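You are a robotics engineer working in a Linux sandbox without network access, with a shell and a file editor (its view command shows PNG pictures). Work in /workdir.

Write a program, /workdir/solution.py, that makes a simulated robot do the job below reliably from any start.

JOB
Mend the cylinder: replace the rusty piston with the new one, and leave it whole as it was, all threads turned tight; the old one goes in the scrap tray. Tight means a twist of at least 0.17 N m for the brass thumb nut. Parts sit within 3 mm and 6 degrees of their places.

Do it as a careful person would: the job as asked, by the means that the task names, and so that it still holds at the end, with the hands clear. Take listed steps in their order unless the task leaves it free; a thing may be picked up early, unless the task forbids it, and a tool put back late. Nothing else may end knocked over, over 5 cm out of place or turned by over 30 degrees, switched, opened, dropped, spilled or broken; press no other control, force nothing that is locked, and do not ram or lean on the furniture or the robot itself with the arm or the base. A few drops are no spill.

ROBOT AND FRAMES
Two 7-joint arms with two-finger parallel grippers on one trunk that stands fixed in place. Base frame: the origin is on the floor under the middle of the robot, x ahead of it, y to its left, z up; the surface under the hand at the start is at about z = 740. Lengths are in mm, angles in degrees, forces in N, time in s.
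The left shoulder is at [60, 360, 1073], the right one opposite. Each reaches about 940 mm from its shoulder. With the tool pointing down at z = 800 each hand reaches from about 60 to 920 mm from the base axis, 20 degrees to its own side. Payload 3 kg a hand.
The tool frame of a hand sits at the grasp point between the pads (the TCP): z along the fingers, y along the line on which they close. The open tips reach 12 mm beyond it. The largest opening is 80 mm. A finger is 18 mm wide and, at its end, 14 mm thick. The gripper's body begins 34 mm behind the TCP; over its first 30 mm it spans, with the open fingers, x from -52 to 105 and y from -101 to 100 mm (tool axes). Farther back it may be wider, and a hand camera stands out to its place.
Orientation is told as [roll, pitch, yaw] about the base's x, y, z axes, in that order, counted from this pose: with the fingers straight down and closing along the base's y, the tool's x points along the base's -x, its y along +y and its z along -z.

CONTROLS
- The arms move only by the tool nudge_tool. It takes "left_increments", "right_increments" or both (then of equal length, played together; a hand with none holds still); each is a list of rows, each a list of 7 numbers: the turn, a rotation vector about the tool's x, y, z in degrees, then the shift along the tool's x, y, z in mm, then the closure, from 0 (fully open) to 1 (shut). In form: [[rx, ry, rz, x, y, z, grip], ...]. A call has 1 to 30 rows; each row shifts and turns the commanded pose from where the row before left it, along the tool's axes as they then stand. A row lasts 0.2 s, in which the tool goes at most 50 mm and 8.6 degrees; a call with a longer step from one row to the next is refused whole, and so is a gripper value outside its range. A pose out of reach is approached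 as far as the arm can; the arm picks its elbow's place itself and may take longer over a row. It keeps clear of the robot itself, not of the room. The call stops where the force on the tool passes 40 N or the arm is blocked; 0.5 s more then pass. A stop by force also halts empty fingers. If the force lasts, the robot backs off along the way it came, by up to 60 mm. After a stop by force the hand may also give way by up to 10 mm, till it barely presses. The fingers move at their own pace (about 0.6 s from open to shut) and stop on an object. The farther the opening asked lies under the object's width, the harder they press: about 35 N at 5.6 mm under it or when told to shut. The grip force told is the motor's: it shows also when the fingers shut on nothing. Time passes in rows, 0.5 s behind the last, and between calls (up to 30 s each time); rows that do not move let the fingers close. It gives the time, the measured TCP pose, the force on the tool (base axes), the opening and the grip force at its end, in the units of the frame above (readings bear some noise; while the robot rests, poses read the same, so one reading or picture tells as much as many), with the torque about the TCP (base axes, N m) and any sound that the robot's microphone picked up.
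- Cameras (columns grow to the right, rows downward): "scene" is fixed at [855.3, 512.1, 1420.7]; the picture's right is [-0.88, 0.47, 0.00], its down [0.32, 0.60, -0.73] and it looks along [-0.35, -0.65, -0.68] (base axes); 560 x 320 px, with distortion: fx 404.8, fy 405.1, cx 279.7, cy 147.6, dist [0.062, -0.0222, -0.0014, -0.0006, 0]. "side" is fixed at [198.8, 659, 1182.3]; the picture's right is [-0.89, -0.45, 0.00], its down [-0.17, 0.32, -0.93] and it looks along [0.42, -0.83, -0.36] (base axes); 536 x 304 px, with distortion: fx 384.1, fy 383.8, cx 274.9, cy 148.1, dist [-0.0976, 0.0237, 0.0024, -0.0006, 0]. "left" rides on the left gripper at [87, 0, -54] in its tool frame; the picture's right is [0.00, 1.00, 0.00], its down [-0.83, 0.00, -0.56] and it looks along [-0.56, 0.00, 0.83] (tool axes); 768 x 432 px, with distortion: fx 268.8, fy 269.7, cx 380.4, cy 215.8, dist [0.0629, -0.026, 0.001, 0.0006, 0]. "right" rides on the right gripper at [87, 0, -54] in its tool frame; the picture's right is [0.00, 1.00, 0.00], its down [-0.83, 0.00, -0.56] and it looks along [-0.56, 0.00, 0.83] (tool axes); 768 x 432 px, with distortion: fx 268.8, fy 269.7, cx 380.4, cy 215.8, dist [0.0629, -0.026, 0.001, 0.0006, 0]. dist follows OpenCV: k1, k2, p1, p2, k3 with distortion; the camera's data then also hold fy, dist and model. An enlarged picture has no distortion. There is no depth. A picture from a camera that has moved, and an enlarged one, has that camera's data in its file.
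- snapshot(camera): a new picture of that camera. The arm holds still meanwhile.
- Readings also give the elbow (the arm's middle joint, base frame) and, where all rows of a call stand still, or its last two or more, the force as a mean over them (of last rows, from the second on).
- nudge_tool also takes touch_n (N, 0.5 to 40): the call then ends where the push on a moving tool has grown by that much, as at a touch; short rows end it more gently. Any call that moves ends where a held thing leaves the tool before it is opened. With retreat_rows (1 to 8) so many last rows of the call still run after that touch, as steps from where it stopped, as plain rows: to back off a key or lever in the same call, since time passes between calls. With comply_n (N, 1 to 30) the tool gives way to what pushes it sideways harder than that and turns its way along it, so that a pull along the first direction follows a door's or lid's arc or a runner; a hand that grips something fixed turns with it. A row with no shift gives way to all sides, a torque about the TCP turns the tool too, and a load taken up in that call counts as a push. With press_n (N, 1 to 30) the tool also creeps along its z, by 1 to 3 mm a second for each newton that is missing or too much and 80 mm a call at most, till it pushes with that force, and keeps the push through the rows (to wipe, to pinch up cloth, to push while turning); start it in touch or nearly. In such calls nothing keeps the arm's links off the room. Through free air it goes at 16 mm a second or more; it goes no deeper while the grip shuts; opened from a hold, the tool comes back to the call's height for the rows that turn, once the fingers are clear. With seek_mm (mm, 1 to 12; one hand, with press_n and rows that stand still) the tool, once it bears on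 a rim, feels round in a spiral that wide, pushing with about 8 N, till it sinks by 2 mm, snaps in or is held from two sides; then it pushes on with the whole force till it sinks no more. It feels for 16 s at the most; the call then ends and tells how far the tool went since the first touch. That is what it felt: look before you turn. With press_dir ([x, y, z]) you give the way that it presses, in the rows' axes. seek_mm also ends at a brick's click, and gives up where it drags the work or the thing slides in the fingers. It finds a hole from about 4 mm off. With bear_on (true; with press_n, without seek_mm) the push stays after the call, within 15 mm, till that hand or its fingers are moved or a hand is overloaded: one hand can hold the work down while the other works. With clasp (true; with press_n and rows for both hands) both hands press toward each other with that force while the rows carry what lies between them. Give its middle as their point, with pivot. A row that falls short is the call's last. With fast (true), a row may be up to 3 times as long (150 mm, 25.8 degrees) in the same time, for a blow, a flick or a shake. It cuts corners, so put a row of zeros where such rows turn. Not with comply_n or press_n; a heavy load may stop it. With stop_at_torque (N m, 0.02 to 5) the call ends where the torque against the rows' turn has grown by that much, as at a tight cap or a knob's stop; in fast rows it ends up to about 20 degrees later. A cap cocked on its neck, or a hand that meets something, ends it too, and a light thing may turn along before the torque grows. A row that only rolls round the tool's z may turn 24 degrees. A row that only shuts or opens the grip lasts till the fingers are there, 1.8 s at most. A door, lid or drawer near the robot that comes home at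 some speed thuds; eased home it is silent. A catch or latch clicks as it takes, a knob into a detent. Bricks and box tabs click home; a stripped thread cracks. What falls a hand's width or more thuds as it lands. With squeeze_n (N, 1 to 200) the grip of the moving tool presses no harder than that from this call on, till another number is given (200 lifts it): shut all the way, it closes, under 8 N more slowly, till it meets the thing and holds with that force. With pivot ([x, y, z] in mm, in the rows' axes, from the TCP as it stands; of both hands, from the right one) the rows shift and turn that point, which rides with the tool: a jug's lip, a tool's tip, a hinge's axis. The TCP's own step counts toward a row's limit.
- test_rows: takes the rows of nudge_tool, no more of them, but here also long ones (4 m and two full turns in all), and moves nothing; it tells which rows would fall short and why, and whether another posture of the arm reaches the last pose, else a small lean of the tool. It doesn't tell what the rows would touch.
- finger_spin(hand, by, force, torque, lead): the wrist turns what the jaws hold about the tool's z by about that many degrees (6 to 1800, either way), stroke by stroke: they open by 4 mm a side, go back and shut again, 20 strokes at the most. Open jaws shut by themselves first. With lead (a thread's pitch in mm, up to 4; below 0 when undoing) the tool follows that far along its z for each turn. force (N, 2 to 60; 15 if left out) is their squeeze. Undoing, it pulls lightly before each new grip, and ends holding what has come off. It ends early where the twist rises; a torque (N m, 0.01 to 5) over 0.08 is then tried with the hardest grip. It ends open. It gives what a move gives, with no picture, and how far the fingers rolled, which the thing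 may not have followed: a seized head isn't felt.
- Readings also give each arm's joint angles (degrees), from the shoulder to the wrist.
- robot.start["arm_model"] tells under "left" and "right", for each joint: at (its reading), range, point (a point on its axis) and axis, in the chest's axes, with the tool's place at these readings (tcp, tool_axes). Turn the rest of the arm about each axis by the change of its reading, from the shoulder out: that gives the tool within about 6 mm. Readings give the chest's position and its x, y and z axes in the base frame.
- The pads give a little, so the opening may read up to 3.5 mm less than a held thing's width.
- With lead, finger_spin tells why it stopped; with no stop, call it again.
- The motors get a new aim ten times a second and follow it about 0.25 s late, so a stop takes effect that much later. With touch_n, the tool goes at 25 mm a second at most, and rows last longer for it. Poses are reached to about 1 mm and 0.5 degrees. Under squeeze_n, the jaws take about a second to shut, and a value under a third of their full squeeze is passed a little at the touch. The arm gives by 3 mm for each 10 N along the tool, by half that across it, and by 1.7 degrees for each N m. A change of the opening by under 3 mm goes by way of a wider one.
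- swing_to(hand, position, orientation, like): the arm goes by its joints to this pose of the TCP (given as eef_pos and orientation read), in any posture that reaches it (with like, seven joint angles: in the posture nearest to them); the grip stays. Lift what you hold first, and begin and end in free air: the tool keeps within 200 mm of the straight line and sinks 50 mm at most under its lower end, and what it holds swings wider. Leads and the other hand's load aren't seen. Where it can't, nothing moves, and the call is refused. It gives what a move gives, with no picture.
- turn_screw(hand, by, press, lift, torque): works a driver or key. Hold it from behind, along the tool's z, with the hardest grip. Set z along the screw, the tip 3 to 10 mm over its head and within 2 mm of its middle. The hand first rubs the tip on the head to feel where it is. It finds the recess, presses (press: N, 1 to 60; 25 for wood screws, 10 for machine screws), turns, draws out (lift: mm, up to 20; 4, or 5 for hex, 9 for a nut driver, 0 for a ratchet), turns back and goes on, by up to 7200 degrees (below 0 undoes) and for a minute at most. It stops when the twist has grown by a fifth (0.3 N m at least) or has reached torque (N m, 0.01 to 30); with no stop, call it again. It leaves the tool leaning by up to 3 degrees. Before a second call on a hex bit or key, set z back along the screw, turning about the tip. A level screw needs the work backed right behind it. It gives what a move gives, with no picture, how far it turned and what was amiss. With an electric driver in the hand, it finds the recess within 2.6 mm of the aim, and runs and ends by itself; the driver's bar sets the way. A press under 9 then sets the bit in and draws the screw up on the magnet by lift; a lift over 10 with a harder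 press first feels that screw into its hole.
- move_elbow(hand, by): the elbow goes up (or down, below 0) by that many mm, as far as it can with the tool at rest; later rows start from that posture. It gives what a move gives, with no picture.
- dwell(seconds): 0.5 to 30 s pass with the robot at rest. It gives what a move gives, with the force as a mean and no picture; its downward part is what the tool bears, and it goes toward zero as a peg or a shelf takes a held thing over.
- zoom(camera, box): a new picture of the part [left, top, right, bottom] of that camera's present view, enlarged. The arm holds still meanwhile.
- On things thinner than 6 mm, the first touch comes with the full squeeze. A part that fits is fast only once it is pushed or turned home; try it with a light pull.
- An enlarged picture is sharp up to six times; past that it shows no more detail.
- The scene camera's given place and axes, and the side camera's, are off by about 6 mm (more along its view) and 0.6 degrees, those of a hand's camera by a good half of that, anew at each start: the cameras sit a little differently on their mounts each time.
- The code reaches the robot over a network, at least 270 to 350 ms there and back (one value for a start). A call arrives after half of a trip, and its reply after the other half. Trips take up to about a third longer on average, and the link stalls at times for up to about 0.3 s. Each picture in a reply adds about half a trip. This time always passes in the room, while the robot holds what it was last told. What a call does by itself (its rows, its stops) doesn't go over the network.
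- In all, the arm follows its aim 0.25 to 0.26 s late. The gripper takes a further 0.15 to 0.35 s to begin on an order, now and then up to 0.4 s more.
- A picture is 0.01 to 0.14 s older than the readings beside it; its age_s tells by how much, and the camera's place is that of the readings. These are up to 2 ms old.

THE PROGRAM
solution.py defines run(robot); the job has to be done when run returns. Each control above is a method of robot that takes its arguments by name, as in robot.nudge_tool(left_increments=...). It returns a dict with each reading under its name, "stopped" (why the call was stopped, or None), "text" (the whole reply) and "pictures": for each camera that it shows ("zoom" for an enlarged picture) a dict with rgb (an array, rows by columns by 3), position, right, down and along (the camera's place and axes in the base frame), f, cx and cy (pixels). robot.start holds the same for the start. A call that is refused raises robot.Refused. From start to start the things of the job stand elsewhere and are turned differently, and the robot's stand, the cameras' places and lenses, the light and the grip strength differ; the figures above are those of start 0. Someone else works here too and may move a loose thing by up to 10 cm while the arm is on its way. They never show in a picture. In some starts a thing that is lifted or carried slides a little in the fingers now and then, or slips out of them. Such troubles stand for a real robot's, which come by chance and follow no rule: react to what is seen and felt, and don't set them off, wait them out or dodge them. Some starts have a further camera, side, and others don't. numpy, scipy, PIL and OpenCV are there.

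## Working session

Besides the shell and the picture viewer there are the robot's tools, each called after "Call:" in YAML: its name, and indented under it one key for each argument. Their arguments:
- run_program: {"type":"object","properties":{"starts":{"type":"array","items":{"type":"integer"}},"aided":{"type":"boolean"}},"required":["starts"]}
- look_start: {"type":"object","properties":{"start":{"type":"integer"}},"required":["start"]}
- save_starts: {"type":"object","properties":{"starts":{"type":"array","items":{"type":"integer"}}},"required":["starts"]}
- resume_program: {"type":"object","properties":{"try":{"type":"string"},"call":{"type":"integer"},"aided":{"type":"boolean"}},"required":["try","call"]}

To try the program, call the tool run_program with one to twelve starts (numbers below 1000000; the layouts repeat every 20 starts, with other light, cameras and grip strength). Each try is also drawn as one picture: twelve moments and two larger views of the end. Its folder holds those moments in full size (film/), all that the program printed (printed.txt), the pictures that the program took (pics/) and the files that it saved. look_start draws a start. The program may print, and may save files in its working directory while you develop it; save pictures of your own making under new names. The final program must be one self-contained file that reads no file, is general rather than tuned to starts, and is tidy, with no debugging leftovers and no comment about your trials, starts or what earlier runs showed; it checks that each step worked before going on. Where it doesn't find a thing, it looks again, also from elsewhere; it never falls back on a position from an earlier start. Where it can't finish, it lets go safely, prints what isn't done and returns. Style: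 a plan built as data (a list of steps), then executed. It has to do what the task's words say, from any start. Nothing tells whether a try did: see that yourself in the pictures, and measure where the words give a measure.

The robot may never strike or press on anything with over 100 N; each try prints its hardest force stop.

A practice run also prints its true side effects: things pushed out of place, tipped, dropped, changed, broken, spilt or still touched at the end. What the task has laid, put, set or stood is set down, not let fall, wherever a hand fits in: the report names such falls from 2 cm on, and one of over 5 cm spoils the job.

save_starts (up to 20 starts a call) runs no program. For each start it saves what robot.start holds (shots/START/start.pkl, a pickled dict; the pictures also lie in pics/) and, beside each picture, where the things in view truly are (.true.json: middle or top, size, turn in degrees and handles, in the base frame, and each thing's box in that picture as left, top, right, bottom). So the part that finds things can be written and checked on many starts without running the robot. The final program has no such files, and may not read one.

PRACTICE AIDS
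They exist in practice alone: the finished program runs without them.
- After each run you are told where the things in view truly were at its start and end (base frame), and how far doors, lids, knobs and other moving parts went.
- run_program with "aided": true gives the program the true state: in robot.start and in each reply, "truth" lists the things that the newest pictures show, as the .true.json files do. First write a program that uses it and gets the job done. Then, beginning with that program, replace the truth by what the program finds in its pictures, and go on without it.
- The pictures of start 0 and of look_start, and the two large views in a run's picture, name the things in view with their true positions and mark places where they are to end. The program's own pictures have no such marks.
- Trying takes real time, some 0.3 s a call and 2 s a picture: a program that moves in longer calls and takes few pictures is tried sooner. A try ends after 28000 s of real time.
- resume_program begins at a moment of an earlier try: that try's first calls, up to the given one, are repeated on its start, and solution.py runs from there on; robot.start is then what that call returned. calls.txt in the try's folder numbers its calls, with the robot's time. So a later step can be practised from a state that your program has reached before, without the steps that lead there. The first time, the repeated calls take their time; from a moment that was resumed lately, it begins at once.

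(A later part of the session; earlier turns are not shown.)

```bash
cd /workdir; sed -n '/STEP 6/,$p' runs/010_start0/printed.txt | cut -c1-230 | head -170
```

```text
STEP 6 at call 132: fit the new piston
  #133 t358.4 r n10  p[422.1, -52.5, 1010.7] o[0.1, 0.2, 40.8] F[0.1, 1.4, -0.7] Tz0.02 op33.6 j7 -3.0
  #134 snapshot {'camera': 'right'}
     fit_plate: 80.0 [517.41  31.02 752.  ] yaw 79.82 tilt 0.0 d [ 0.07 -0.54] -0.23
  #135 t362.9 r n15  p[350.0, -479.3, 1099.7] o[0.4, 0.2, 0.2] F[0.0, -0.6, -0.6] Tz0.0 op33.6 j7 -13.8
  #136 t366.1 l n12  p[570.3, 226.7, 913.3] o[-0.2, 0.3, -58.6] F[-0.2, -0.7, -0.2] Tz-0.04 op79.9 j7 -46.1
  #137 zoom {'camera': 'left', 'box': [309, 140, 453, 295]}
  #138 t368.7 l n6  p[549.6, 194.9, 915.8] o[0.4, -0.5, -18.1] F[0.4, 0.3, 0.4] Tz-0.06 op79.9 j7 -1.1
  #139 zoom {'camera': 'left', 'box': [308, 135, 445, 285]}
  #140 t371.4 l n6  p[548.3, 158.6, 914.0] o[0.1, 0.4, 21.0] F[0.8, 0.6, 0.2] Tz-0.01 op79.9 j7 40.2
  #141 zoom {'camera': 'left', 'box': [311, 141, 450, 292]}
     fit_outline: blue n3 [601.43 179.59 752.61] yaw -0.00 tilt 0.0 miss 0.27 d [ 0.02 -0.02  0.73]
     best_grip: new piston -> cylinder: left [601.43 179.59 824.  ] yaw -38.43 tilt 180.0
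  #142 t374.0 l n1  p[548.4, 159.2, 913.9] o[0.1, 0.4, 21.0] F[-0.14, -0.21, -0.11] Tz-0.01 op34.0 j7 40.2
  #143 t377.0 l n10  p[602.0, 179.1, 877.6] o[0.1, 0.0, -38.6] F[0.1, 0.8, 0.1] Tz0.03 op34.0 j7 -23.6
  #144 zoom {'camera': 'left', 'box': [323, 118, 436, 235]}
     fit_outline: blue n1 [601.64 179.3  752.  ] yaw -0.00 tilt 0.0 miss 0.16 d [ 0.21 -0.29  0.  ]
  #145 t380.6 l n11 {'touch_n': 6.0} p[601.4, 179.0, 825.3] o[0.1, -0.1, -38.5] F[0.1, -0.7, 0.1] Tz0.0 op34.0 j7 -24.5
  #146 t382.1 l n1 {'squeeze_n': 200.0} p[601.4, 179.2, 825.2] o[0.1, -0.1, -38.5] F[-0.15, 0.02, 0.09] Tz0.02 op11.4 j7 -24.6
  #147 zoom {'camera': 'left', 'box': [309, 150, 450, 291]}
     TRUTH new piston (601.0, 180.0, 799.0) 1 34.0
     fit_outline: blue n1 [601.48 179.31 752.84] yaw -38.54 tilt 0.1 miss 0.13 d [0.09 0.18 0.81]
     see_grip: [ 0.05  0.2  72.39] vs grip [ 0.   0.  73.2] turn [-0.    0.02 -0.  ]
  #148 t383.9 l n2 {'touch_n': 9.0} p[602.0, 178.9, 831.4] o[0.1, -0.1, -38.5] F[-0.1, -0.3, -1.4] Tz-0.01 op11.4 j7 -24.4
  #149 t386.8 l n10  p[518.9, 30.5, 971.9] o[-0.2, -0.2, -35.7] F[0.5, 0.3, -2.1] Tz-0.03 op11.4 j7 -0.5
     carry: [517.33  31.56 786.  ] yaw -35.68 tilt 0.0
  #150 zoom {'camera': 'left', 'box': [257, 0, 497, 229]}
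     TRUTH new piston (518.0, 30.0, 946.0) 0 37.0
     fit_plate: 80.0 [517.05  31.18 752.  ] yaw 79.87 tilt 0.0 d [-0.29 -0.38] -0.17
  #151 zoom {'camera': 'left', 'box': [309, 150, 451, 293]}
     fit_outline: blue n1 [519.01  29.45 898.94] yaw -35.72 tilt 0.4 miss 0.12 d [ 0.2  -0.32 -0.44]
     see_grip: [-0.3   0.05 72.84] vs grip [ 0.   0.  73.2] turn [ 0.   -0.22  0.  ]
  #152 t391.4 l n13 {'touch_n': 6.0} p[515.9, 34.3, 910.8] o[0.3, 0.0, -35.7] F[0.6, -0.3, -0.9] Tz-0.01 op11.4 j7 -0.2
  #153 t392.4 l n1 {'touch_n': 6.0} p[516.7, 32.5, 910.6] o[-0.4, 0.5, -35.6] F[0.4, -0.4, -1.3] Tz0.03 op11.4 j7 -0.8
  #154 t393.5 l n1 {'touch_n': 6.0} p[517.4, 31.7, 911.3] o[0.3, 0.0, -35.7] F[-0.1, -0.1, -0.9] Tz0.02 op11.4 j7 -0.1
  #155 t400.3 l n30 {'touch_n': 5.0} p[517.9, 30.8, 866.1] o[0.2, 0.0, -35.7] F[0.0, 0.5, -1.4] Tz-0.02 op11.4 j7 -1.0
  #156 t402.4 l n8 {'touch_n': 5.0} p[518.1, 30.6, 859.0] o[0.2, 0.0, -35.7] F[-1.6, 0.7, -0.4] Tz-0.02 op11.4 j7 -1.1 STOP stopped in row 6 (left hand): TOUCH
  #157 t403.8 l n1  p[518.1, 30.5, 859.0] o[0.2, 0.0, -35.7] F[0.16, -0.26, 0.22] Tz-0.03 op34.3 j7 -1.1
  #158 t405.2 l n3  p[517.3, 31.4, 910.2] o[0.2, 0.0, -35.7] F[-0.2, 0.2, 0.1] Tz0.03 op34.3 j7 -0.6
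STEP 7 at call 158: fit the cover
  #159 t407.1 l n5  p[415.6, 104.8, 1009.1] o[0.3, -0.2, -35.7] F[1.1, 0.0, 0.3] Tz0.02 op34.3 j7 1.0
  #160 snapshot {'camera': 'left'}
     TRUTH new piston (518.0, 32.0, 833.0) 0 37.0
     fit_plate: 80.0 [515.76  31.48 752.  ] yaw 79.80 tilt 0.0 d [-1.57 -0.08] -0.24
     best_grip: cover -> cylinder: left [459.43 310.51 773.  ] yaw -120.79 tilt 180.0
  #161 t409.2 l n1  p[415.7, 104.7, 1009.2] o[0.2, 0.0, -35.7] F[0.19, -0.06, 0.1] Tz-0.02 op68.8 j7 1.0
  #162 t413.1 l n15  p[458.8, 311.2, 828.6] o[0.1, -0.4, -120.4] F[0.1, 0.7, -0.3] Tz0.02 op68.8 j7 -123.1
  #163 zoom {'camera': 'left', 'box': [275, 68, 492, 349]}
     fit_outline: brass n1 [459.9  309.91 752.  ] yaw 59.21 tilt 0.0 miss 0.08 d [ 0.47 -0.6   0.  ]
     fit_plate: 58.0 [459.59 309.74 752.  ] yaw 59.22 tilt 0.0 d [-0.31 -0.17] 0.01
  #164 t416.9 l n12 {'touch_n': 6.0} p[460.5, 308.7, 772.8] o[0.0, 0.1, -120.9] F[0.2, -0.5, 0.2] Tz-0.03 op68.8 j7 -136.0
  #165 t418.0 l n1 {'touch_n': 6.0} p[460.0, 310.1, 773.1] o[0.0, 0.0, -120.9] F[0.2, 0.0, 0.1] Tz0.01 op68.8 j7 -136.3
  #166 t419.9 l n1 {'squeeze_n': 200.0} p[460.1, 310.0, 772.9] o[0.1, 0.0, -120.9] F[0.0, -0.03, 0.17] Tz-0.02 op50.0 j7 -136.4
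  #167 zoom {'camera': 'left', 'box': [291, 256, 466, 417]}
     TRUTH cylinder cover (460.0, 310.0, 765.0) 0 -121.0
     fit_outline: brass n1 [460.49 309.56 752.29] yaw 59.07 tilt 0.2 miss 0.05 d [-0.06  0.14  0.1 ]
     see_grip: [-0.09 -0.12 20.8 ] vs grip [-0.18 -0.   20.9 ] turn [ 0.   -0.14  0.  ]
  #168 t421.8 l n2 {'touch_n': 9.0} p[460.1, 310.0, 777.5] o[0.0, 0.0, -120.9] F[0.4, 0.7, -2.4] Tz-0.01 op50.0 j7 -135.4
  #169 t425.6 l n15  p[517.1, 31.9, 920.1] o[-0.1, 0.1, -100.2] F[0.5, -0.1, -1.3] Tz0.01 op50.0 j7 -70.3
     carry: [517.33  31.56 828.  ] yaw 80.04 tilt 0.0
  #170 zoom {'camera': 'left', 'box': [266, 17, 497, 258]}
     TRUTH cylinder cover (517.0, 32.0, 912.0) 0 -100.0
     fit_plate: 80.0 [517.44  31.43 752.  ] yaw 80.09 tilt 0.0 d [ 0.1  -0.13] 0.05
  #171 zoom {'camera': 'left', 'box': [291, 256, 466, 417]}
     fit_outline: brass n1 [517.2   31.42 899.74] yaw 79.74 tilt 0.2 miss 0.04 d [0.01 0.05 0.11]
     see_grip: [-0.04 -0.13 20.69] vs grip [-0.18 -0.   20.9 ] turn [ 0.   -0.13  0.  ]
  #172 t428.4 l n4 {'touch_n': 6.0} p[516.9, 31.0, 904.9] o[0.4, 0.0, -99.8] F[-0.4, 0.4, -2.4] Tz0.0 op50.0 j7 -70.4
  #173 t435.3 l n30 {'touch_n': 5.0} p[517.1, 31.3, 860.4] o[0.4, 0.0, -99.8] F[0.9, 0.6, -2.2] Tz0.0 op50.0 j7 -72.4
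  #174 t438.1 l n11 {'touch_n': 5.0} p[517.3, 31.9, 849.0] o[0.3, 0.0, -99.8] F[0.3, 0.0, -2.2] Tz-0.02 op50.0 j7 -72.9 STOP stopped in row 10 (left hand): TOUCH
  #175 t439.5 l n1  p[517.4, 31.9, 849.1] o[0.4, 0.0, -99.8] F[0.01, 0.07, -0.67] Tz0.0 op67.7 j7 -72.9
  #176 t441.2 l n4  p[517.3, 32.3, 909.5] o[0.3, 0.0, -99.8] F[0.3, -0.3, -1.0] Tz0.02 op67.7 j7 -69.7
STEP 8 at call 176: screw on the first nut
  #177 t443.8 l n9  p[415.1, 104.8, 1009.0] o[-0.1, 0.0, -35.4] F[1.2, -1.2, 0.1] Tz-0.01 op67.7 j7 5.8
  #178 snapshot {'camera': 'left'}
     fit_plate: 80.0 [515.72  31.71 752.  ] yaw 79.74 tilt 0.0 d [-1.61  0.15] -0.30
     fit_outline: red n1 [ 646.57 -197.44  752.  ] yaw 2.33 tilt 0.0 miss 17.96 d [13.07 -9.46  0.  ]
     fit_outline: red n1 [ 624.49 -217.96  752.  ] yaw 90.62 tilt 0.0 miss 2.20 d [ -9.01 -29.97   0.  ]
     fit_outline: red n1 [ 624.69 -217.84  752.  ] yaw 90.52 tilt 0.0 miss 2.26 d [ -8.81 -29.86   0.  ]
     best_grip: first nut -> cylinder: left [500.65 210.01 767.  ] yaw -58.79 tilt 180.0
  #179 t446.4 l n1  p[415.3, 105.1, 1008.9] o[-0.2, 0.1, -35.6] F[0.03, 0.13, 0.03] Tz0.02 op32.7 j7 5.5
  #180 t449.1 l n9  p[503.3, 210.6, 822.8] o[0.1, 0.1, -58.7] F[0.9, 1.2, 1.1] Tz0.0 op32.7 j7 -54.7
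  #181 zoom {'camera': 'left', 'box': [314, 162, 435, 284]}
     fit_outline: brass n1 [500.98 209.67 752.  ] yaw -47.70 tilt 0.0 miss 0.07 d [ 0.33 -0.34  0.  ]
  #182 t452.9 l n12 {'touch_n': 6.0} p[501.0, 207.7, 769.3] o[0.1, 0.2, -58.7] F[0.2, 0.3, 0.6] Tz0.0 op32.7 j7 -60.4
  #183 t453.9 l n1 {'touch_n': 6.0} p[500.4, 208.8, 768.3] o[-0.3, -0.1, -59.2] F[-0.2, -1.2, -0.2] Tz-0.03 op32.7 j7 -61.9
  #184 t455.0 l n1 {'touch_n': 6.0} p[501.4, 209.9, 766.6] o[0.4, -0.2, -58.8] F[-0.2, -0.1, -0.2] Tz0.0 op32.7 j7 -61.5
  #185 t456.4 l n1 {'squeeze_n': 200.0} p[501.0, 209.4, 766.8] o[0.4, -0.2, -58.8] F[0.0, 0.0, 0.37] Tz0.02 op24.0 j7 -61.4
  #186 zoom {'camera': 'left', 'box': [293, 230, 465, 401]}
     fit_outline: brass n1 [501.13 209.56 752.01] yaw -58.81 tilt 0.4 miss 0.05 d [-0.08 -0.04 -0.16]
     see_grip: [ 0.3  -0.09 14.95] vs grip [ 0.29  0.   14.8 ] turn [-0.    0.07 -0.  ]
  #187 t458.2 l n2 {'touch_n': 9.0} p[501.1, 210.0, 772.9] o[0.4, -0.2, -58.8] F[0.1, -0.9, -0.4] Tz0.01 op24.0 j7 -60.8
  #188 t463.1 l n20  p[509.8, -12.2, 911.7] o[0.1, 0.2, 59.1] F[0.1, 1.3, -0.5] Tz-0.02 op24.0 j7 85.4
     carry: [509.73 -11.78 848.  ] yaw 59.45 tilt 0.0
  #189 zoom {'camera': 'left', 'box': [269, 65, 502, 304]}
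     TRUTH brass thumb nut (509.0, -13.0, 904.0) 1 -122.0
     fit_plate: 80.0 [517.21  31.02 752.  ] yaw 79.88 tilt 0.0 d [-0.12 -0.54] -0.16
  #190 zoom {'camera': 'left', 'box': [293, 230, 464, 401]}
     fit_outline: brass n1 [509.4  -13.6  896.76] yaw 59.60 tilt 0.3 miss 0.29 d [ 0.   -0.07 -0.02]
     see_grip: [ 0.35 -0.13 14.97] vs grip [ 0.29  0.   14.8 ] turn [-0.    0.16 -0.  ]
  #191 t466.5 l n7 {'touch_n': 6.0} p[509.4, -10.5, 878.1] o[0.1, 0.2, 59.7] F[-0.1, -0.6, -0.6] Tz-0.03 op24.0 j7 83.7
  #192 t467.6 l n1 {'touch_n': 6.0} p[510.4, -11.2, 878.2] o[0.1, -0.3, 59.6] F[0.7, -0.4, -0.6] Tz-0.03 op24.0 j7 84.1
  #193 t470.0 l n9 {'touch_n': 5.0} p[509.7, -10.9, 869.2] o[0.1, -0.3, 59.6] F[-0.7, -0.1, 0.0] Tz-0.03 op24.0 j7 83.6 STOP stopped in row 8 (left hand): TOUCH
  #194 t473.9 l n15 {'squeeze_n': 25.0, 'stop_at_torque': 0.15} p[509.0, -10.8, 868.2] o[-0.2, 0.2, 131.4] F[-2.4, -0.8, 3.2] Tz-0.03 op24.4 j7 -181.9
  #195 t478.0 l n15  p[510.5, -11.7, 868.2] o[0.0, 0.0, 59.9] F[-0.5, 0.1, -0.3] Tz-0.04 op33.4 j7 83.6
  #196 t482.8 l n15 {'squeeze_n': 25.0, 'stop_at_torque': 0.15} p[509.1, -11.2, 867.7] o[-0.1, 0.0, 130.6] F[-3.4, -0.4, 2.5] Tz-0.04 op23.9 j7 -182.5
  #197 t487.0 l n15  p[511.0, -11.1, 867.1] o[-0.2, -0.4, 60.5] F[0.6, 0.5, 0.2] Tz0.03 op32.8 j7 84.2
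  #198 t488.0 l n1 {'touch_n': 6.0} p[509.5, -11.3, 867.2] o[-0.2, 0.1, 60.0] F[0.5, 0.1, 0.1] Tz0.03 op32.8 j7 83.4
  #199 t492.7 l n15 {'squeeze_n': 25.0, 'stop_at_torque': 0.15} p[509.4, -11.4, 866.5] o[0.1, -0.2, 131.4] F[0.0, 0.3, 0.1] Tz-0.02 op24.7 j7 -181.7
  #200 t496.9 l n15  p[508.8, -12.2, 866.4] o[0.1, 0.0, 60.0] F[-0.4, -0.5, -0.9] Tz-0.02 op33.4 j7 83.9
  #201 t498.0 l n1 {'touch_n': 6.0} p[510.4, -11.6, 866.4] o[0.1, 0.2, 59.6] F[0.4, 0.0, 0.3] Tz-0.02 op33.4 j7 83.2
  #202 t502.6 l n15 {'squeeze_n': 25.0, 'stop_at_torque': 0.15} p[509.3, -11.2, 865.5] o[0.1, -0.1, 131.2] F[-1.5, -3.3, 0.6] Tz-0.03 op24.2 j7 -181.9
  #203 t506.9 l n15  p[509.7, -10.9, 865.4] o[0.0, 0.0, 60.3] F[-0.2, -0.6, 0.0] Tz-0.02 op33.4 j7 84.0
  #204 t512.3 l n15 {'squeeze_n': 25.0, 'stop_at_torque': 0.15} p[509.4, -11.2, 864.4] o[0.0, -0.1, 130.2] F[-3.9, -1.0, 0.6] Tz0.0 op23.9 j7 -182.4
  #205 t516.5 l n15  p[510.9, -11.8, 864.4] o[0.0, 0.2, 60.7] F[0.5, 0.4, -0.3] Tz-0.02 op32.9 j7 84.2
  #206 t517.6 l n1 {'touch_n': 6.0} p[509.2, -11.1, 865.0] o[0.1, 0.2, 60.2] F[0.2, -0.2, 1.4] Tz0.03 op32.9 j7 83.8
  #207 t522.8 l n15 {'squeeze_n': 25.0, 'stop_at_torque': 0.15} p[509.2, -11.5, 864.5] o[0.0, 0.2, 131.3] F[0.5, 0.2, 3.0] Tz0.02 op24.5 j7 -181.3
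  #208 t527.0 l n15  p[509.0, -10.1, 864.4] o[-0.1, 0.1, 59.7] F[0.3, -0.1, -0.2] Tz0.0 op33.1 j7 83.6
  #209 t528.1 l n1 {'touch_n': 6.0} p[509.7, -12.8, 863.6] o[-0.1, 0.1, 59.4] F[-0.7, 0.6, -0.4] Tz0.0 op33.1 j7 83.4
  #210 t529.1 l n1 {'touch_n': 6.0} p[508.9, -12.0, 863.7] o[0.2, -0.3, 59.8] F[-0.5, -0.5, 0.3] Tz0.0 op33.1 j7 84.2
  #211 t533.7 l n15 {'squeeze_n': 25.0, 'stop_at_torque': 0.15} p[509.2, -11.4, 863.0] o[-0.3, -0.1, 130.8] F[-2.4, 5.4, 0.0] Tz0.01 op23.6 j7 -180.8
  #212 t538.0 l n15  p[510.1, -12.1, 863.5] o[0.3, -0.3, 60.2] F[0.1, 0.4, -0.1] Tz-0.01 op32.6 j7 83.9
  #213 t542.6 l n15 {'squeeze_n': 25.0, 'stop_at_torque': 0.15} p[509.3, -11.6, 862.4] o[-0.3, -0.3, 130.8] F[-2.0, 1.5, 1.0] Tz0.01 op24.7 j7 -180.6
  #214 t546.8 l n15  p[510.1, -11.2, 862.0] o[0.3, 0.0, 60.1] F[-0.7, 0.6, -0.5] Tz0.01 op32.3 j7 84.0
  #215 t551.3 l n15 {'squeeze_n': 25.0, 'stop_at_torque': 0.15} p[508.9, -11.6, 861.4] o[-0.2, 0.2, -179.3] F[1.1, 0.7, 0.4] Tz0.02 op24.1 j7 -134.7 STOP stopped in row 15 (left hand): the torque grew by the amount asked
  #216 t552.7 l n1  p[508.9, -12.0, 861.6] o[-0.3, 0.2, -179.3] F[0.02, -1.24, -0.06] Tz0.0 op32.6 j7 -134.7
  #217 t554.2 l n3  p[509.5, -10.9, 916.0] o[-0.2, 0.2, -179.3] F[-0.6, 0.1, 1.0] Tz-0.02 op32.8 j7 -136.0
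  #218 zoom {'camera': 'left', 'box': [328, 173, 435, 281]}
     TRUTH new piston (517.0, 31.0, 833.0) 0 37.0
     TRUTH cylinder cover (517.0, 32.0, 843.0) 5 -100.0
     TRUTH brass thumb nut (509.0, -12.0, 854.0) 0 -134.0
     TRUTH cylinder service board (555.0, 30.0, 746.0) 0 -87.0
     fit_outline: brass n1 [509.73 -11.96 847.44] yaw 80.04 tilt 0.0 miss 0.36 d [ 0.01 -0.18 -0.56]
STEP 9 at call 218: screw on the second nut
  #219 t559.2 l n18  p[415.5, 104.1, 1010.2] o[0.0, -0.1, -35.5] F[0.1, -0.4, -0.8] Tz-0.03 op32.8 j7 -1.2
  #220 snapshot {'camera': 'left'}
     fit_plate: 80.0 [515.81  31.72 752.  ] yaw 79.72 tilt 0.0 d [-1.53  0.16] -0.32
     best_grip: second nut -> cylinder: left [ 457.84 -150.56  767.  ] yaw -12.07 tilt 180.0
  #221 t563.1 l n12  p[457.8, -150.0, 820.9] o[0.1, 0.1, -12.1] F[0.5, 0.0, 1.1] Tz0.0 op32.8 j7 46.0
  #222 zoom {'camera': 'left', 'box': [317, 165, 439, 289]}
     fit_outline: brass n1 [ 458.05 -150.75  752.  ] yaw -12.40 tilt 0.0 miss 0.11 d [ 0.21 -0.2   0.  ]
  #223 t566.8 l n11 {'touch_n': 6.0} p[457.6, -150.9, 767.3] o[0.2, 0.1, -12.1] F[-0.2, 0.5, -0.6] Tz-0.02 op32.8 j7 46.8
  #224 t568.2 l n1 {'squeeze_n': 200.0} p[457.6, -150.9, 767.5] o[0.1, 0.1, -12.1] F[0.0, 0.37, 0.23] Tz0.0 op23.8 j7 46.8
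  #225 zoom {'camera': 'left', 'box': [293, 231, 464, 400]}
     TRUTH brass thumb nut (458.0, -151.0, 759.0) 0 152.0
     fit_outline: brass n1 [ 457.6  -151.38  752.23] yaw -12.14 tilt 0.2 miss 0.04 d [ 0.01 -0.09  0.1 ]
     see_grip: [-0.47 -0.08 15.4 ] vs grip [-0.44  0.   15.5 ] turn [0.   0.05 0.  ]
  #226 t570.1 l n2 {'touch_n': 9.0} p[458.0, -151.5, 774.0] o[0.2, 0.1, -12.1] F[-0.9, 0.3, -0.4] Tz0.01 op23.8 j7 46.7
  #227 t573.9 l n15  p[524.3, 74.4, 912.3] o[-0.1, 0.1, 67.0] F[-0.6, -0.4, -2.1] Tz0.0 op23.8 j7 97.4
     carry: [524.94  74.9  848.  ] yaw 67.45 tilt 0.0
  #228 zoom {'camera': 'left', 'box': [198, 0, 486, 241]}
     TRUTH brass thumb nut (524.0, 74.0, 904.0) 0 -129.0
     fit_plate: 80.0 [517.4   30.72 752.  ] yaw 79.94 tilt 0.0 d [ 0.07 -0.84] -0.10
  #229 zoom {'camera': 'left', 'box': [293, 232, 464, 401]}
     fit_outline: brass n1 [524.37  73.84 896.55] yaw 67.43 tilt 0.2 miss 0.03 d [ 0.02 -0.01 -0.09]
     see_grip: [-0.46 -0.11 15.49] vs grip [-0.44  0.   15.5 ] turn [0.   0.18 0.  ]
  #230 t577.4 l n7 {'touch_n': 6.0} p[524.2, 75.1, 878.3] o[0.0, 0.1, 68.0] F[0.4, -0.6, -1.4] Tz-0.01 op23.8 j7 97.9
  #231 t579.8 l n9 {'touch_n': 5.0} p[524.7, 75.0, 869.6] o[0.0, 0.1, 68.0] F[-0.1, -0.9, 0.1] Tz-0.02 op23.8 j7 97.7 STOP stopped in row 8 (left hand): TOUCH
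  #232 t584.6 l n15 {'squeeze_n': 25.0, 'stop_at_torque': 0.15} p[524.8, 75.2, 869.1] o[0.0, 0.1, -126.8] F[-0.1, -0.1, -0.2] Tz0.01 op23.8 j7 -84.5 STOP stopped in row 12 (left hand): the torque grew by the amount asked
  #233 t586.4 l n1  p[524.8, 75.2, 869.1] o[0.0, 0.0, -126.8] F[0.13, 0.1, -0.08] Tz0.0 op32.9 j7 -84.5
  #234 t587.8 l n3  p[523.8, 74.7, 923.9] o[0.0, 0.0, -126.8] F[0.0, -0.3, -0.7] Tz-0.02 op32.9 j7 -88.4
  #235 zoom {'camera': 'left', 'box': [329, 170, 433, 277]}
     TRUTH new piston (517.0, 32.0, 833.0) 0 37.0
     TRUTH cylinder cover (517.0, 32.0, 843.0) 4 -101.0
     TRUTH brass thumb nut (525.0, 75.0, 861.0) 0 38.0
     fit_outline: brass n1 [525.02  74.86 853.73] yaw 80.04 tilt 0.0 miss 0.08 d [ 0.07 -0.03  0.53]
Setback while trying to screw on the second nut: the second nut stopped short of the cover.
  #236 t591.6 l n12  p[525.2, 75.5, 925.0] o[-0.1, -0.2, -31.4] F[0.0, -0.7, 0.3] Tz-0.02 op32.9 j7 3.9
  #237 zoom {'camera': 'left', 'box': [186, 37, 460, 268]}
     fit_plate: 80.0 [516.92  31.01 752.  ] yaw 79.86 tilt 0.0 d [-0.42 -0.54] -0.18
  #238 t595.4 l n12 {'touch_n': 6.0} p[525.7, 74.9, 867.0] o[-0.1, 0.3, -31.6] F[-0.3, -0.1, -0.2] Tz-0.01 op32.9 j7 6.3
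```

View /workdir/runs/010_start0/film.png

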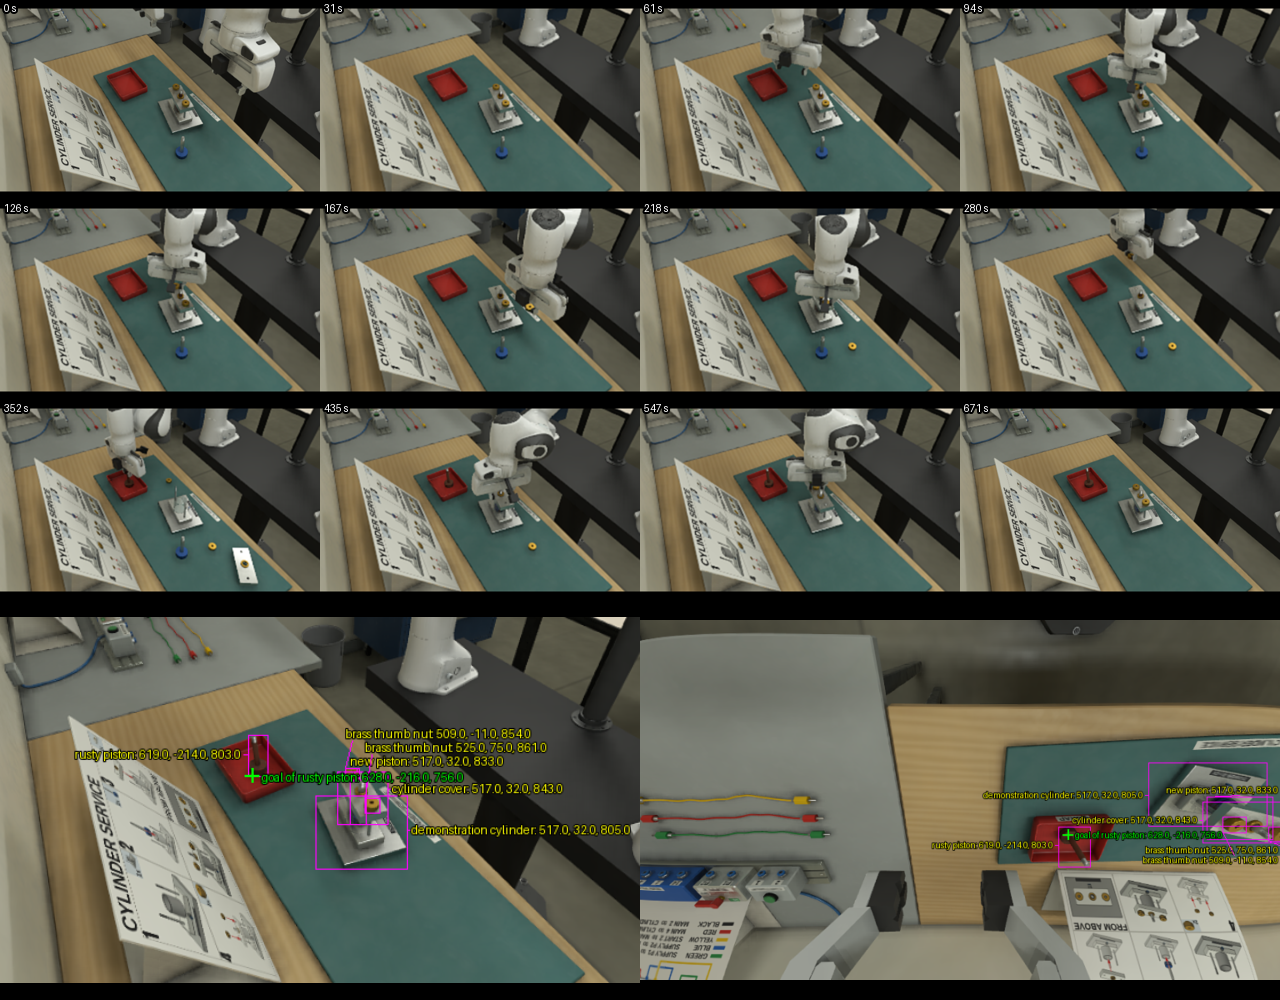

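```bash
cd /workdir; for s in 0 21 22 23; do echo == $s; grep -E "^STEP|Setback|SLIDE|seek|best_grip|fit_cameras: n(1[6-9]|20)" runs/010_start$s/printed.txt | cut -c1-220; done
```

```text
== 0
STEP 0 at call 0: find the cylinder, the new piston and the tray
STEP 1 at call 3: calibrate the hand cameras
     fit_cameras: n16 left [ 0.32  2.09 -1.14] [ 0.   -0.01 -0.37] right [5.12 0.81 1.4 ] [0.59 0.29 0.16] cyl [517.36  31.34 752.  ] yaw 80.12 tilt 0.0 miss 0.11
     fit_cameras: n18 left [ 0.37  2.02 -1.19] [ 0.    0.   -0.36] right [ 6.31 -0.33  1.27] [ 0.3   0.05 -0.01] cyl [517.35  31.49 752.  ] yaw 80.06 tilt 0.0 miss 0.13
     fit_cameras: n20 left [ 0.36  1.97 -1.22] [ 0.    0.01 -0.36] right [ 6.07 -0.29  1.31] [0.27 0.12 0.08] cyl [517.33  31.56 752.  ] yaw 80.04 tilt 0.0 miss 0.15
STEP 2 at call 24: take off the first nut
     best_grip: first nut -> mat: right [509.73 -11.78 863.  ] yaw 37.74 tilt 180.0
STEP 3 at call 63: take off the second nut
     best_grip: second nut -> mat: right [524.94  74.9  863.  ] yaw 43.08 tilt 180.0
STEP 4 at call 101: take off the cover
     best_grip: cover -> mat: right [517.33  31.56 849.  ] yaw 80.04 tilt 180.0
STEP 5 at call 117: put the rusty piston in the tray
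     best_grip: rusty piston -> tray: right [517.33  31.56 858.  ] yaw 40.56 tilt 180.0
STEP 6 at call 132: fit the new piston
     best_grip: new piston -> cylinder: left [601.43 179.59 824.  ] yaw -38.43 tilt 180.0
STEP 7 at call 158: fit the cover
     best_grip: cover -> cylinder: left [459.43 310.51 773.  ] yaw -120.79 tilt 180.0
STEP 8 at call 176: screw on the first nut
     best_grip: first nut -> cylinder: left [500.65 210.01 767.  ] yaw -58.79 tilt 180.0
STEP 9 at call 218: screw on the second nut
     best_grip: second nut -> cylinder: left [ 457.84 -150.56  767.  ] yaw -12.07 tilt 180.0
Setback while trying to screw on the second nut: the second nut stopped short of the cover.
Setback while trying to screw on the second nut: the second nut stopped short of the cover.
Setback while trying to screw on the second nut: the second nut stopped short of the cover.
Setback while trying to screw on the second nut: the second nut stopped short of the cover.
Setback while trying to screw on the second nut: the second nut stopped short of the cover.
Setback while trying to screw on the second nut: the second nut stopped short of the cover.
== 21
STEP 0 at call 0: find the cylinder, the new piston and the tray
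STEP 1 at call 3: calibrate the hand cameras
     fit_cameras: n16 left [2.02 0.4  1.78] [-0.43 -0.1  -0.08] right [ 2.3  -1.03 -5.07] [-0.41 -0.18 -0.01] cyl [664.83   9.78 752.  ] yaw 115.44 tilt 0.0 miss 0.09
     fit_cameras: n18 left [1.95 0.55 1.72] [-0.36 -0.15 -0.08] right [ 1.47 -0.8  -5.47] [-0.29  0.01  0.03] cyl [664.56   9.63 752.  ] yaw 115.38 tilt 0.0 miss 0.10
     fit_cameras: n20 left [1.91 0.52 1.72] [-0.36 -0.14 -0.08] right [ 1.61 -0.94 -5.26] [-0.32 -0.04 -0.02] cyl [664.57   9.63 752.  ] yaw 115.43 tilt 0.0 miss 0.11
STEP 2 at call 24: take off the first nut
     best_grip: first nut -> mat: right [683.47 -30.11 863.  ] yaw 27.88 tilt 180.0
SLIDE [-0.12 -0.03 -1.99] [ 0.    0.25 -0.  ]
STEP 3 at call 60: take off the second nut
     best_grip: second nut -> mat: right [645.68  49.36 863.  ] yaw 34.95 tilt 180.0
Setback while trying to take off the second nut: the second nut slipped out of the fingers.
     best_grip: second nut -> mat: left [597.85 188.86 767.  ] yaw -37.65 tilt 180.0
Setback while trying to take off the second nut: the second nut slipped out of the fingers.
     best_grip: second nut -> mat: left [599.94 193.93 767.  ] yaw -37.10 tilt 180.0
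STEP 4 at call 130: take off the cover
     best_grip: cover -> mat: left [664.57   9.63 849.  ] yaw -64.57 tilt 180.0
STEP 5 at call 146: put the rusty piston in the tray
     best_grip: rusty piston -> tray: right [664.57   9.63 858.  ] yaw 31.44 tilt 180.0
STEP 6 at call 163: fit the new piston
     best_grip: new piston -> cylinder: left [843.5  146.02 824.  ] yaw -15.28 tilt 168.0
STEP 7 at call 187: fit the cover
     best_grip: cover -> cylinder: left [760.46 289.78 773.  ] yaw -5.36 tilt 180.0
STEP 8 at call 206: screw on the first nut
     best_grip: first nut -> cylinder: left [ 601.75 -169.72  767.  ] yaw -24.36 tilt 180.0
SLIDE [-0.15 -0.06 -1.82] [-0.    0.28  0.  ]
STEP 9 at call 241: screw on the second nut
     best_grip: second nut -> cylinder: left [679.73 191.07 767.  ] yaw -55.25 tilt 180.0
Setback while trying to screw on the second nut: the second nut stopped short of the cover.
Setback while trying to screw on the second nut: the second nut stopped short of the cover.
Setback while trying to screw on the second nut: the second nut stopped short of the cover.
Setback while trying to screw on the second nut: the second nut stopped short of the cover.
Setback while trying to screw on the second nut: the second nut stopped short of the cover.
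Setback while trying to screw on the second nut: the second nut stopped short of the cover.
== 22
STEP 0 at call 0: find the cylinder, the new piston and the tray
STEP 1 at call 3: calibrate the hand cameras
     fit_cameras: n16 left [-1.45  1.56 -3.69] [ 0.06 -0.31 -0.06] right [ 1.22  1.84 -0.51] [ 0.19  0.11 -0.03] cyl [649.54  -0.58 752.  ] yaw 57.30 tilt 0.0 miss 0.11
     fit_cameras: n18 left [-1.15  1.19 -3.67] [-0.06 -0.31 -0.05] right [ 2.22  1.85 -0.3 ] [ 0.12 -0.11 -0.07] cyl [649.82  -0.36 752.  ] yaw 57.27 tilt 0.0 miss 0.10
     fit_cameras: n19 left [-1.09  1.2  -3.66] [-0.06 -0.32 -0.04] right [ 2.    1.86 -0.49] [ 0.12 -0.03 -0.06] cyl [649.83  -0.38 752.  ] yaw 57.24 tilt 0.0 miss 0.11
STEP 2 at call 24: take off the first nut
     best_grip: first nut -> mat: right [626.03 -37.38 863.  ] yaw 29.71 tilt 180.0
STEP 3 at call 60: take off the second nut
     best_grip: second nut -> mat: right [673.64  36.63 863.  ] yaw 32.90 tilt 180.0
STEP 4 at call 103: take off the cover
     best_grip: cover -> mat: left [649.83  -0.38 849.  ] yaw 57.24 tilt 180.0
STEP 5 at call 121: put the rusty piston in the tray
     best_grip: rusty piston -> tray: right [649.83  -0.38 858.  ] yaw 31.40 tilt 180.0
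STEP 6 at call 137: fit the new piston
     best_grip: new piston -> cylinder: left [678.19 279.5  824.  ] yaw -7.39 tilt 180.0
STEP 7 at call 163: fit the cover
     best_grip: cover -> cylinder: left [580.09 269.43 773.  ] yaw -9.51 tilt 180.0
  #180 t482.0 l n3 {'press_n': 8.0, 'seek_mm': 4.0, 'press_dir': [np.float64(-0.0), np.float64(-0.0), np.float64(1.0)]} p[649.7, -0.0, 849.3] o[-0.1, -0.3, 56.5] F[0.42, -0.18, 3.9] Tz0.1 op49.9 j7 89.9 STOP stopped in r
STEP 8 at call 182: screw on the first nut
     best_grip: first nut -> cylinder: left [561.15 149.33 767.  ] yaw -22.78 tilt 180.0
STEP 9 at call 221: screw on the second nut
     best_grip: second nut -> cylinder: left [ 561.79 -170.53  767.  ] yaw -26.58 tilt 180.0
Setback while trying to screw on the second nut: the second nut stopped short of the cover.
Setback while trying to screw on the second nut: the second nut stopped short of the cover.
Setback while trying to screw on the second nut: the second nut stopped short of the cover.
Setback while trying to screw on the second nut: the second nut stopped short of the cover.
Setback while trying to screw on the second nut: the second nut stopped short of the cover.
Setback while trying to screw on the second nut: the second nut stopped short of the cover.
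== 23
STEP 0 at call 0: find the cylinder, the new piston and the tray
STEP 1 at call 3: calibrate the hand cameras
     fit_cameras: n16 left [-1.11 -1.78  4.14] [ 0.18  0.19 -0.26] right [-1.38  0.94  0.17] [-0.07 -0.29 -0.01] cyl [488.19  64.98 752.  ] yaw 90.58 tilt 0.0 miss 0.11
     fit_cameras: n18 left [-1.05 -1.69  4.16] [ 0.2   0.12 -0.24] right [-2.25  1.46 -0.08] [ 0.1  -0.1   0.09] cyl [488.1   64.75 752.  ] yaw 90.51 tilt 0.0 miss 0.13
     fit_cameras: n20 left [-1.02 -1.66  4.15] [ 0.21  0.1  -0.23] right [-2.67  1.86 -0.43] [0.19 0.02 0.22] cyl [488.07  64.73 752.  ] yaw 90.46 tilt 0.0 miss 0.15
STEP 2 at call 24: take off the first nut
     best_grip: first nut -> mat: right [488.42  20.73 863.  ] yaw 41.64 tilt 180.0
STEP 3 at call 59: take off the second nut
     best_grip: second nut -> mat: right [487.71 108.73 863.  ] yaw 47.63 tilt 180.0
STEP 4 at call 97: take off the cover
     best_grip: cover -> mat: right [488.07  64.73 849.  ] yaw 90.46 tilt 180.0
STEP 5 at call 114: put the rusty piston in the tray
     best_grip: rusty piston -> tray: right [488.07  64.73 858.  ] yaw 44.79 tilt 180.0
STEP 6 at call 130: fit the new piston
     best_grip: new piston -> cylinder: right [606.87  25.61 824.  ] yaw -4.80 tilt 168.0
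STEP 7 at call 155: fit the cover
     best_grip: cover -> cylinder: right [ 560.46 -110.42  773.  ] yaw 66.82 tilt 180.0
SLIDE [-0.2  -0.03 -3.71] [ 0.    0.11 -0.  ]
STEP 8 at call 173: screw on the first nut
     best_grip: first nut -> cylinder: right [ 440.17 -110.82  767.  ] yaw 33.26 tilt 180.0
Setback while trying to screw on the first nut: the first nut slipped out of the fingers.
     best_grip: first nut -> cylinder: right [ 453.92 -179.71  767.  ] yaw 4.61 tilt 180.0
STEP 9 at call 229: screw on the second nut
     best_grip: second nut -> cylinder: right [441.36 249.89 767.  ] yaw 17.99 tilt 180.0
Setback while trying to screw on the second nut: the second nut stopped short of the cover.
Setback while trying to screw on the second nut: the second nut stopped short of the cover.
Setback while trying to screw on the second nut: the second nut stopped short of the cover.
Setback while trying to screw on the second nut: the second nut stopped short of the cover.
Setback while trying to screw on the second nut: the second nut stopped short of the cover.
Setback while trying to screw on the second nut: the second nut stopped short of the cover.
```

```bash
cd /workdir; for s in 21 22 23; do echo == $s; sed -n '/STEP 8/,/STEP 9/p' runs/010_start$s/printed.txt | grep -E "stop_at|TRUTH brass|TOUCH|fit_outline: brass" | cut -c1-200; done; ls runs/010_start0; cat runs/010_start0/calls.txt | tail -5
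```

```text
== 21
     fit_outline: brass n1 [ 601.67 -169.73  752.  ] yaw -20.70 tilt 0.0 miss 0.09 d [-0.08 -0.02  0.  ]
     fit_outline: brass n1 [ 601.82 -168.99  751.91] yaw -24.19 tilt 0.3 miss 0.05 d [-0.09 -0.11 -0.22]
     TRUTH brass thumb nut (683.0, -31.0, 903.0) 0 -67.0
     fit_outline: brass n1 [683.47 -30.3  895.29] yaw 66.81 tilt 0.2 miss 0.05 d [-0.01 -0.15 -1.82]
  #220 t535.5 l n10 {'touch_n': 5.0} p[683.3, -30.4, 871.3] o[0.1, -0.1, 67.3] F[0.5, 0.1, -0.4] Tz0.0 op23.7 j7 89.9 STOP stopped in row 8 (left hand): TOUCH
  #221 t539.3 l n15 {'squeeze_n': 25.0, 'stop_at_torque': 0.15} p[683.2, -30.6, 870.2] o[-0.4, 0.1, 138.6] F[0.5, 1.8, -1.4] Tz-0.01 op23.9 j7 -175.7
  #224 t549.2 l n15 {'squeeze_n': 25.0, 'stop_at_torque': 0.15} p[682.6, -29.8, 868.5] o[0.0, -0.2, 138.4] F[-3.8, -0.8, 1.2] Tz-0.03 op24.4 j7 -176.1
  #226 t557.7 l n15 {'squeeze_n': 25.0, 'stop_at_torque': 0.15} p[683.1, -29.9, 867.2] o[-0.3, -0.1, 138.2] F[-0.9, -1.1, 0.2] Tz-0.05 op23.8 j7 -176.3
  #228 t566.7 l n15 {'squeeze_n': 25.0, 'stop_at_torque': 0.15} p[682.6, -29.7, 866.1] o[-0.1, -0.1, 138.2] F[-3.5, 1.8, 0.2] Tz0.01 op24.2 j7 -175.8
  #230 t575.6 l n15 {'squeeze_n': 25.0, 'stop_at_torque': 0.15} p[683.0, -29.9, 864.8] o[-0.2, 0.1, 138.4] F[-1.1, -2.8, 0.9] Tz0.0 op24.6 j7 -175.8
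  #232 t584.6 l n15 {'squeeze_n': 25.0, 'stop_at_torque': 0.15} p[682.8, -30.0, 863.9] o[-0.1, 0.1, 138.3] F[-0.3, -1.4, 0.0] Tz-0.03 op23.7 j7 -175.5
  #234 t593.3 l n15 {'squeeze_n': 25.0, 'stop_at_torque': 0.15} p[682.6, -29.9, 863.1] o[-0.3, 0.1, 138.0] F[-4.3, 1.7, 1.5] Tz-0.04 op24.8 j7 -175.9
  #236 t602.1 l n15 {'squeeze_n': 25.0, 'stop_at_torque': 0.15} p[682.5, -29.8, 861.9] o[0.0, 0.1, 138.6] F[-3.6, 1.7, -0.3] Tz-0.02 op24.3 j7 -175.7
  #238 t610.6 l n15 {'squeeze_n': 25.0, 'stop_at_torque': 0.15} p[682.7, -30.6, 861.2] o[0.1, 0.4, -139.3] F[0.2, 0.7, 0.7] Tz-0.01 op23.9 j7 -99.0 STOP stopped in row 13 (left hand): the torque grew 
     TRUTH brass thumb nut (683.0, -30.0, 854.0) 0 -64.0
     fit_outline: brass n1 [683.41 -30.01 847.7 ] yaw 115.43 tilt 0.0 miss 0.12 d [-0.06  0.1  -0.3 ]
== 22
     fit_outline: brass n1 [561.02 148.92 752.  ] yaw 45.30 tilt 0.0 miss 0.12 d [-0.13 -0.41  0.  ]
     fit_outline: brass n1 [561.3  149.49 751.69] yaw -22.42 tilt 0.2 miss 0.07 d [-0.02  0.19 -0.07]
     TRUTH brass thumb nut (625.0, -38.0, 906.0) 0 -65.0
     fit_outline: brass n1 [624.7  -37.78 897.66] yaw 63.63 tilt 0.3 miss 0.36 d [-0.12 -0.11  0.01]
  #198 t513.7 l n10 {'touch_n': 5.0} p[626.6, -36.6, 868.7] o[-0.1, -0.1, 64.2] F[-0.1, 0.3, -0.2] Tz-0.04 op23.8 j7 99.6 STOP stopped in row 9 (left hand): TOUCH
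  #199 t517.6 l n15 {'squeeze_n': 25.0, 'stop_at_torque': 0.15} p[625.4, -36.6, 868.2] o[0.0, 0.2, 135.7] F[-3.3, -0.6, -0.5] Tz0.02 op24.2 j7 -165.3
  #201 t527.3 l n15 {'squeeze_n': 25.0, 'stop_at_torque': 0.15} p[625.8, -36.8, 866.9] o[0.1, 0.1, 135.5] F[-4.1, -0.8, 1.5] Tz-0.03 op24.5 j7 -165.4
  #204 t537.4 l n15 {'squeeze_n': 25.0, 'stop_at_torque': 0.15} p[626.6, -37.7, 867.2] o[-0.2, 0.1, 135.9] F[2.4, -0.8, 2.2] Tz0.0 op23.5 j7 -164.9
  #206 t546.0 l n15 {'squeeze_n': 25.0, 'stop_at_torque': 0.15} p[626.0, -37.2, 866.0] o[-0.2, 0.1, 135.3] F[0.2, -0.6, 0.4] Tz0.01 op24.8 j7 -165.2
  #208 t555.6 l n15 {'squeeze_n': 25.0, 'stop_at_torque': 0.15} p[625.8, -37.0, 864.4] o[-0.2, 0.1, 135.1] F[-4.2, 2.6, 0.5] Tz-0.02 op23.9 j7 -165.2
  #210 t564.5 l n15 {'squeeze_n': 25.0, 'stop_at_torque': 0.15} p[626.1, -37.4, 864.0] o[-0.2, 0.1, 135.5] F[-1.3, 0.8, 2.7] Tz0.02 op24.3 j7 -164.9
  #212 t573.3 l n15 {'squeeze_n': 25.0, 'stop_at_torque': 0.15} p[625.7, -37.1, 862.7] o[-0.2, 0.1, 135.5] F[-0.4, 1.1, 0.1] Tz0.03 op24.3 j7 -165.0
  #215 t583.9 l n15 {'squeeze_n': 25.0, 'stop_at_torque': 0.15} p[625.9, -37.4, 863.1] o[-0.4, 0.1, 135.9] F[-2.6, 1.0, 0.9] Tz0.01 op24.1 j7 -164.6
  #218 t594.6 l n15 {'squeeze_n': 25.0, 'stop_at_torque': 0.15} p[625.2, -37.0, 863.3] o[0.0, 0.4, 149.7] F[-0.6, 1.6, -0.2] Tz0.0 op24.2 j7 -151.3 STOP stopped in row 15 (left hand): the torque grew 
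     TRUTH brass thumb nut (626.0, -37.0, 854.0) 0 -105.0
     fit_outline: brass n1 [625.94 -37.55 846.88] yaw 57.24 tilt 0.0 miss 0.35 d [-0.08 -0.17 -1.12]
== 23
     fit_outline: brass n1 [ 440.4  -110.33  752.  ] yaw 33.40 tilt 0.0 miss 0.08 d [0.23 0.49 0.  ]
     fit_outline: brass n1 [ 440.87 -110.58  751.89] yaw 32.81 tilt 0.1 miss 0.05 d [ 0.08 -0.17 -0.13]
     TRUTH brass thumb nut (454.0, -179.0, 759.0) 0 82.0
     fit_outline: brass n3 [ 453.92 -179.71  753.47] yaw -0.00 tilt 0.0 miss 0.08 d [ 0.    0.07 -0.73]
     fit_outline: brass n1 [ 455.26 -179.27  752.  ] yaw -0.00 tilt 0.0 miss 0.09 d [1.34 0.44 0.  ]
     fit_outline: brass n1 [ 455.4  -179.05  752.02] yaw 4.61 tilt 0.0 miss 0.04 d [-0.01 -0.18 -0.25]
     TRUTH brass thumb nut (490.0, 22.0, 906.0) 0 -53.0
     TRUTH brass thumb nut (490.0, 21.0, 906.0) 0 -53.0
     fit_outline: brass n1 [489.38  20.43 898.87] yaw -129.82 tilt 0.2 miss 0.08 d [0.05 0.05 0.07]
  #206 t482.7 r n9 {'touch_n': 5.0} p[487.9, 20.1, 869.3] o[0.1, 0.2, -129.3] F[-0.3, -0.5, 0.7] Tz0.03 op23.5 j7 -156.9 STOP stopped in row 8 (right hand): TOUCH
  #207 t486.5 r n15 {'squeeze_n': 25.0, 'stop_at_torque': 0.15} p[488.2, 20.2, 868.4] o[0.1, -0.1, -57.4] F[-0.4, -0.1, -0.1] Tz0.01 op23.6 j7 104.2
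  #209 t495.0 r n15 {'squeeze_n': 25.0, 'stop_at_torque': 0.15} p[488.6, 20.1, 867.7] o[0.3, -0.1, -57.8] F[-1.7, 0.8, 1.2] Tz-0.02 op24.3 j7 104.3
  #211 t503.6 r n15 {'squeeze_n': 25.0, 'stop_at_torque': 0.15} p[488.0, 20.4, 866.2] o[0.2, 0.0, -58.3] F[-0.9, 5.8, 0.3] Tz0.0 op23.9 j7 105.0
  #213 t512.4 r n15 {'squeeze_n': 25.0, 'stop_at_torque': 0.15} p[488.4, 19.8, 865.3] o[0.2, 0.1, -57.6] F[-0.3, 0.3, 0.2] Tz0.03 op24.4 j7 103.7
  #215 t521.0 r n15 {'squeeze_n': 25.0, 'stop_at_torque': 0.15} p[488.6, 20.0, 864.1] o[0.2, -0.1, -57.9] F[-1.1, 1.1, 1.3] Tz-0.05 op24.3 j7 104.6
  #218 t530.7 r n15 {'squeeze_n': 25.0, 'stop_at_torque': 0.15} p[488.4, 20.1, 864.5] o[0.0, 0.0, -57.3] F[0.8, 0.2, 0.6] Tz0.04 op23.8 j7 104.2
  #221 t539.8 r n14 {'squeeze_n': 25.0, 'stop_at_torque': 0.15} p[488.7, 19.9, 862.9] o[-0.1, 0.2, -57.7] F[1.6, -1.9, 0.4] Tz0.06 op24.7 j7 103.6
  #224 t549.4 r n15 {'squeeze_n': 25.0, 'stop_at_torque': 0.15} p[488.6, 20.1, 861.9] o[0.0, 0.2, -57.8] F[-2.5, 3.2, 0.4] Tz0.04 op23.8 j7 104.0
  #226 t558.0 r n15 {'squeeze_n': 25.0, 'stop_at_torque': 0.15} p[489.2, 20.0, 862.2] o[0.2, 0.4, -26.6] F[0.0, 1.0, 1.0] Tz0.07 op24.1 j7 74.7 STOP stopped in row 15 (right hand): the torque grew by 
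     TRUTH brass thumb nut (488.0, 21.0, 854.0) 0 -91.0
     fit_outline: brass n1 [488.24  19.74 848.03] yaw 90.77 tilt 0.0 miss 0.31 d [0.07 0.15 0.03]
calls.txt
film
film.png
pics
pics.pkl
printed.txt
solution.py
state_0.pkl
state_1.pkl
state_2.pkl
state_3.pkl
state_4.pkl
state_5.pkl
state_6.pkl
state_7.pkl
state_8.pkl
state_9.pkl
275 663.5 s nudge_tool
276 664.7 s nudge_tool
277 666.1 s nudge_tool
278 666.5 s zoom
279 671.0 s nudge_tool
```

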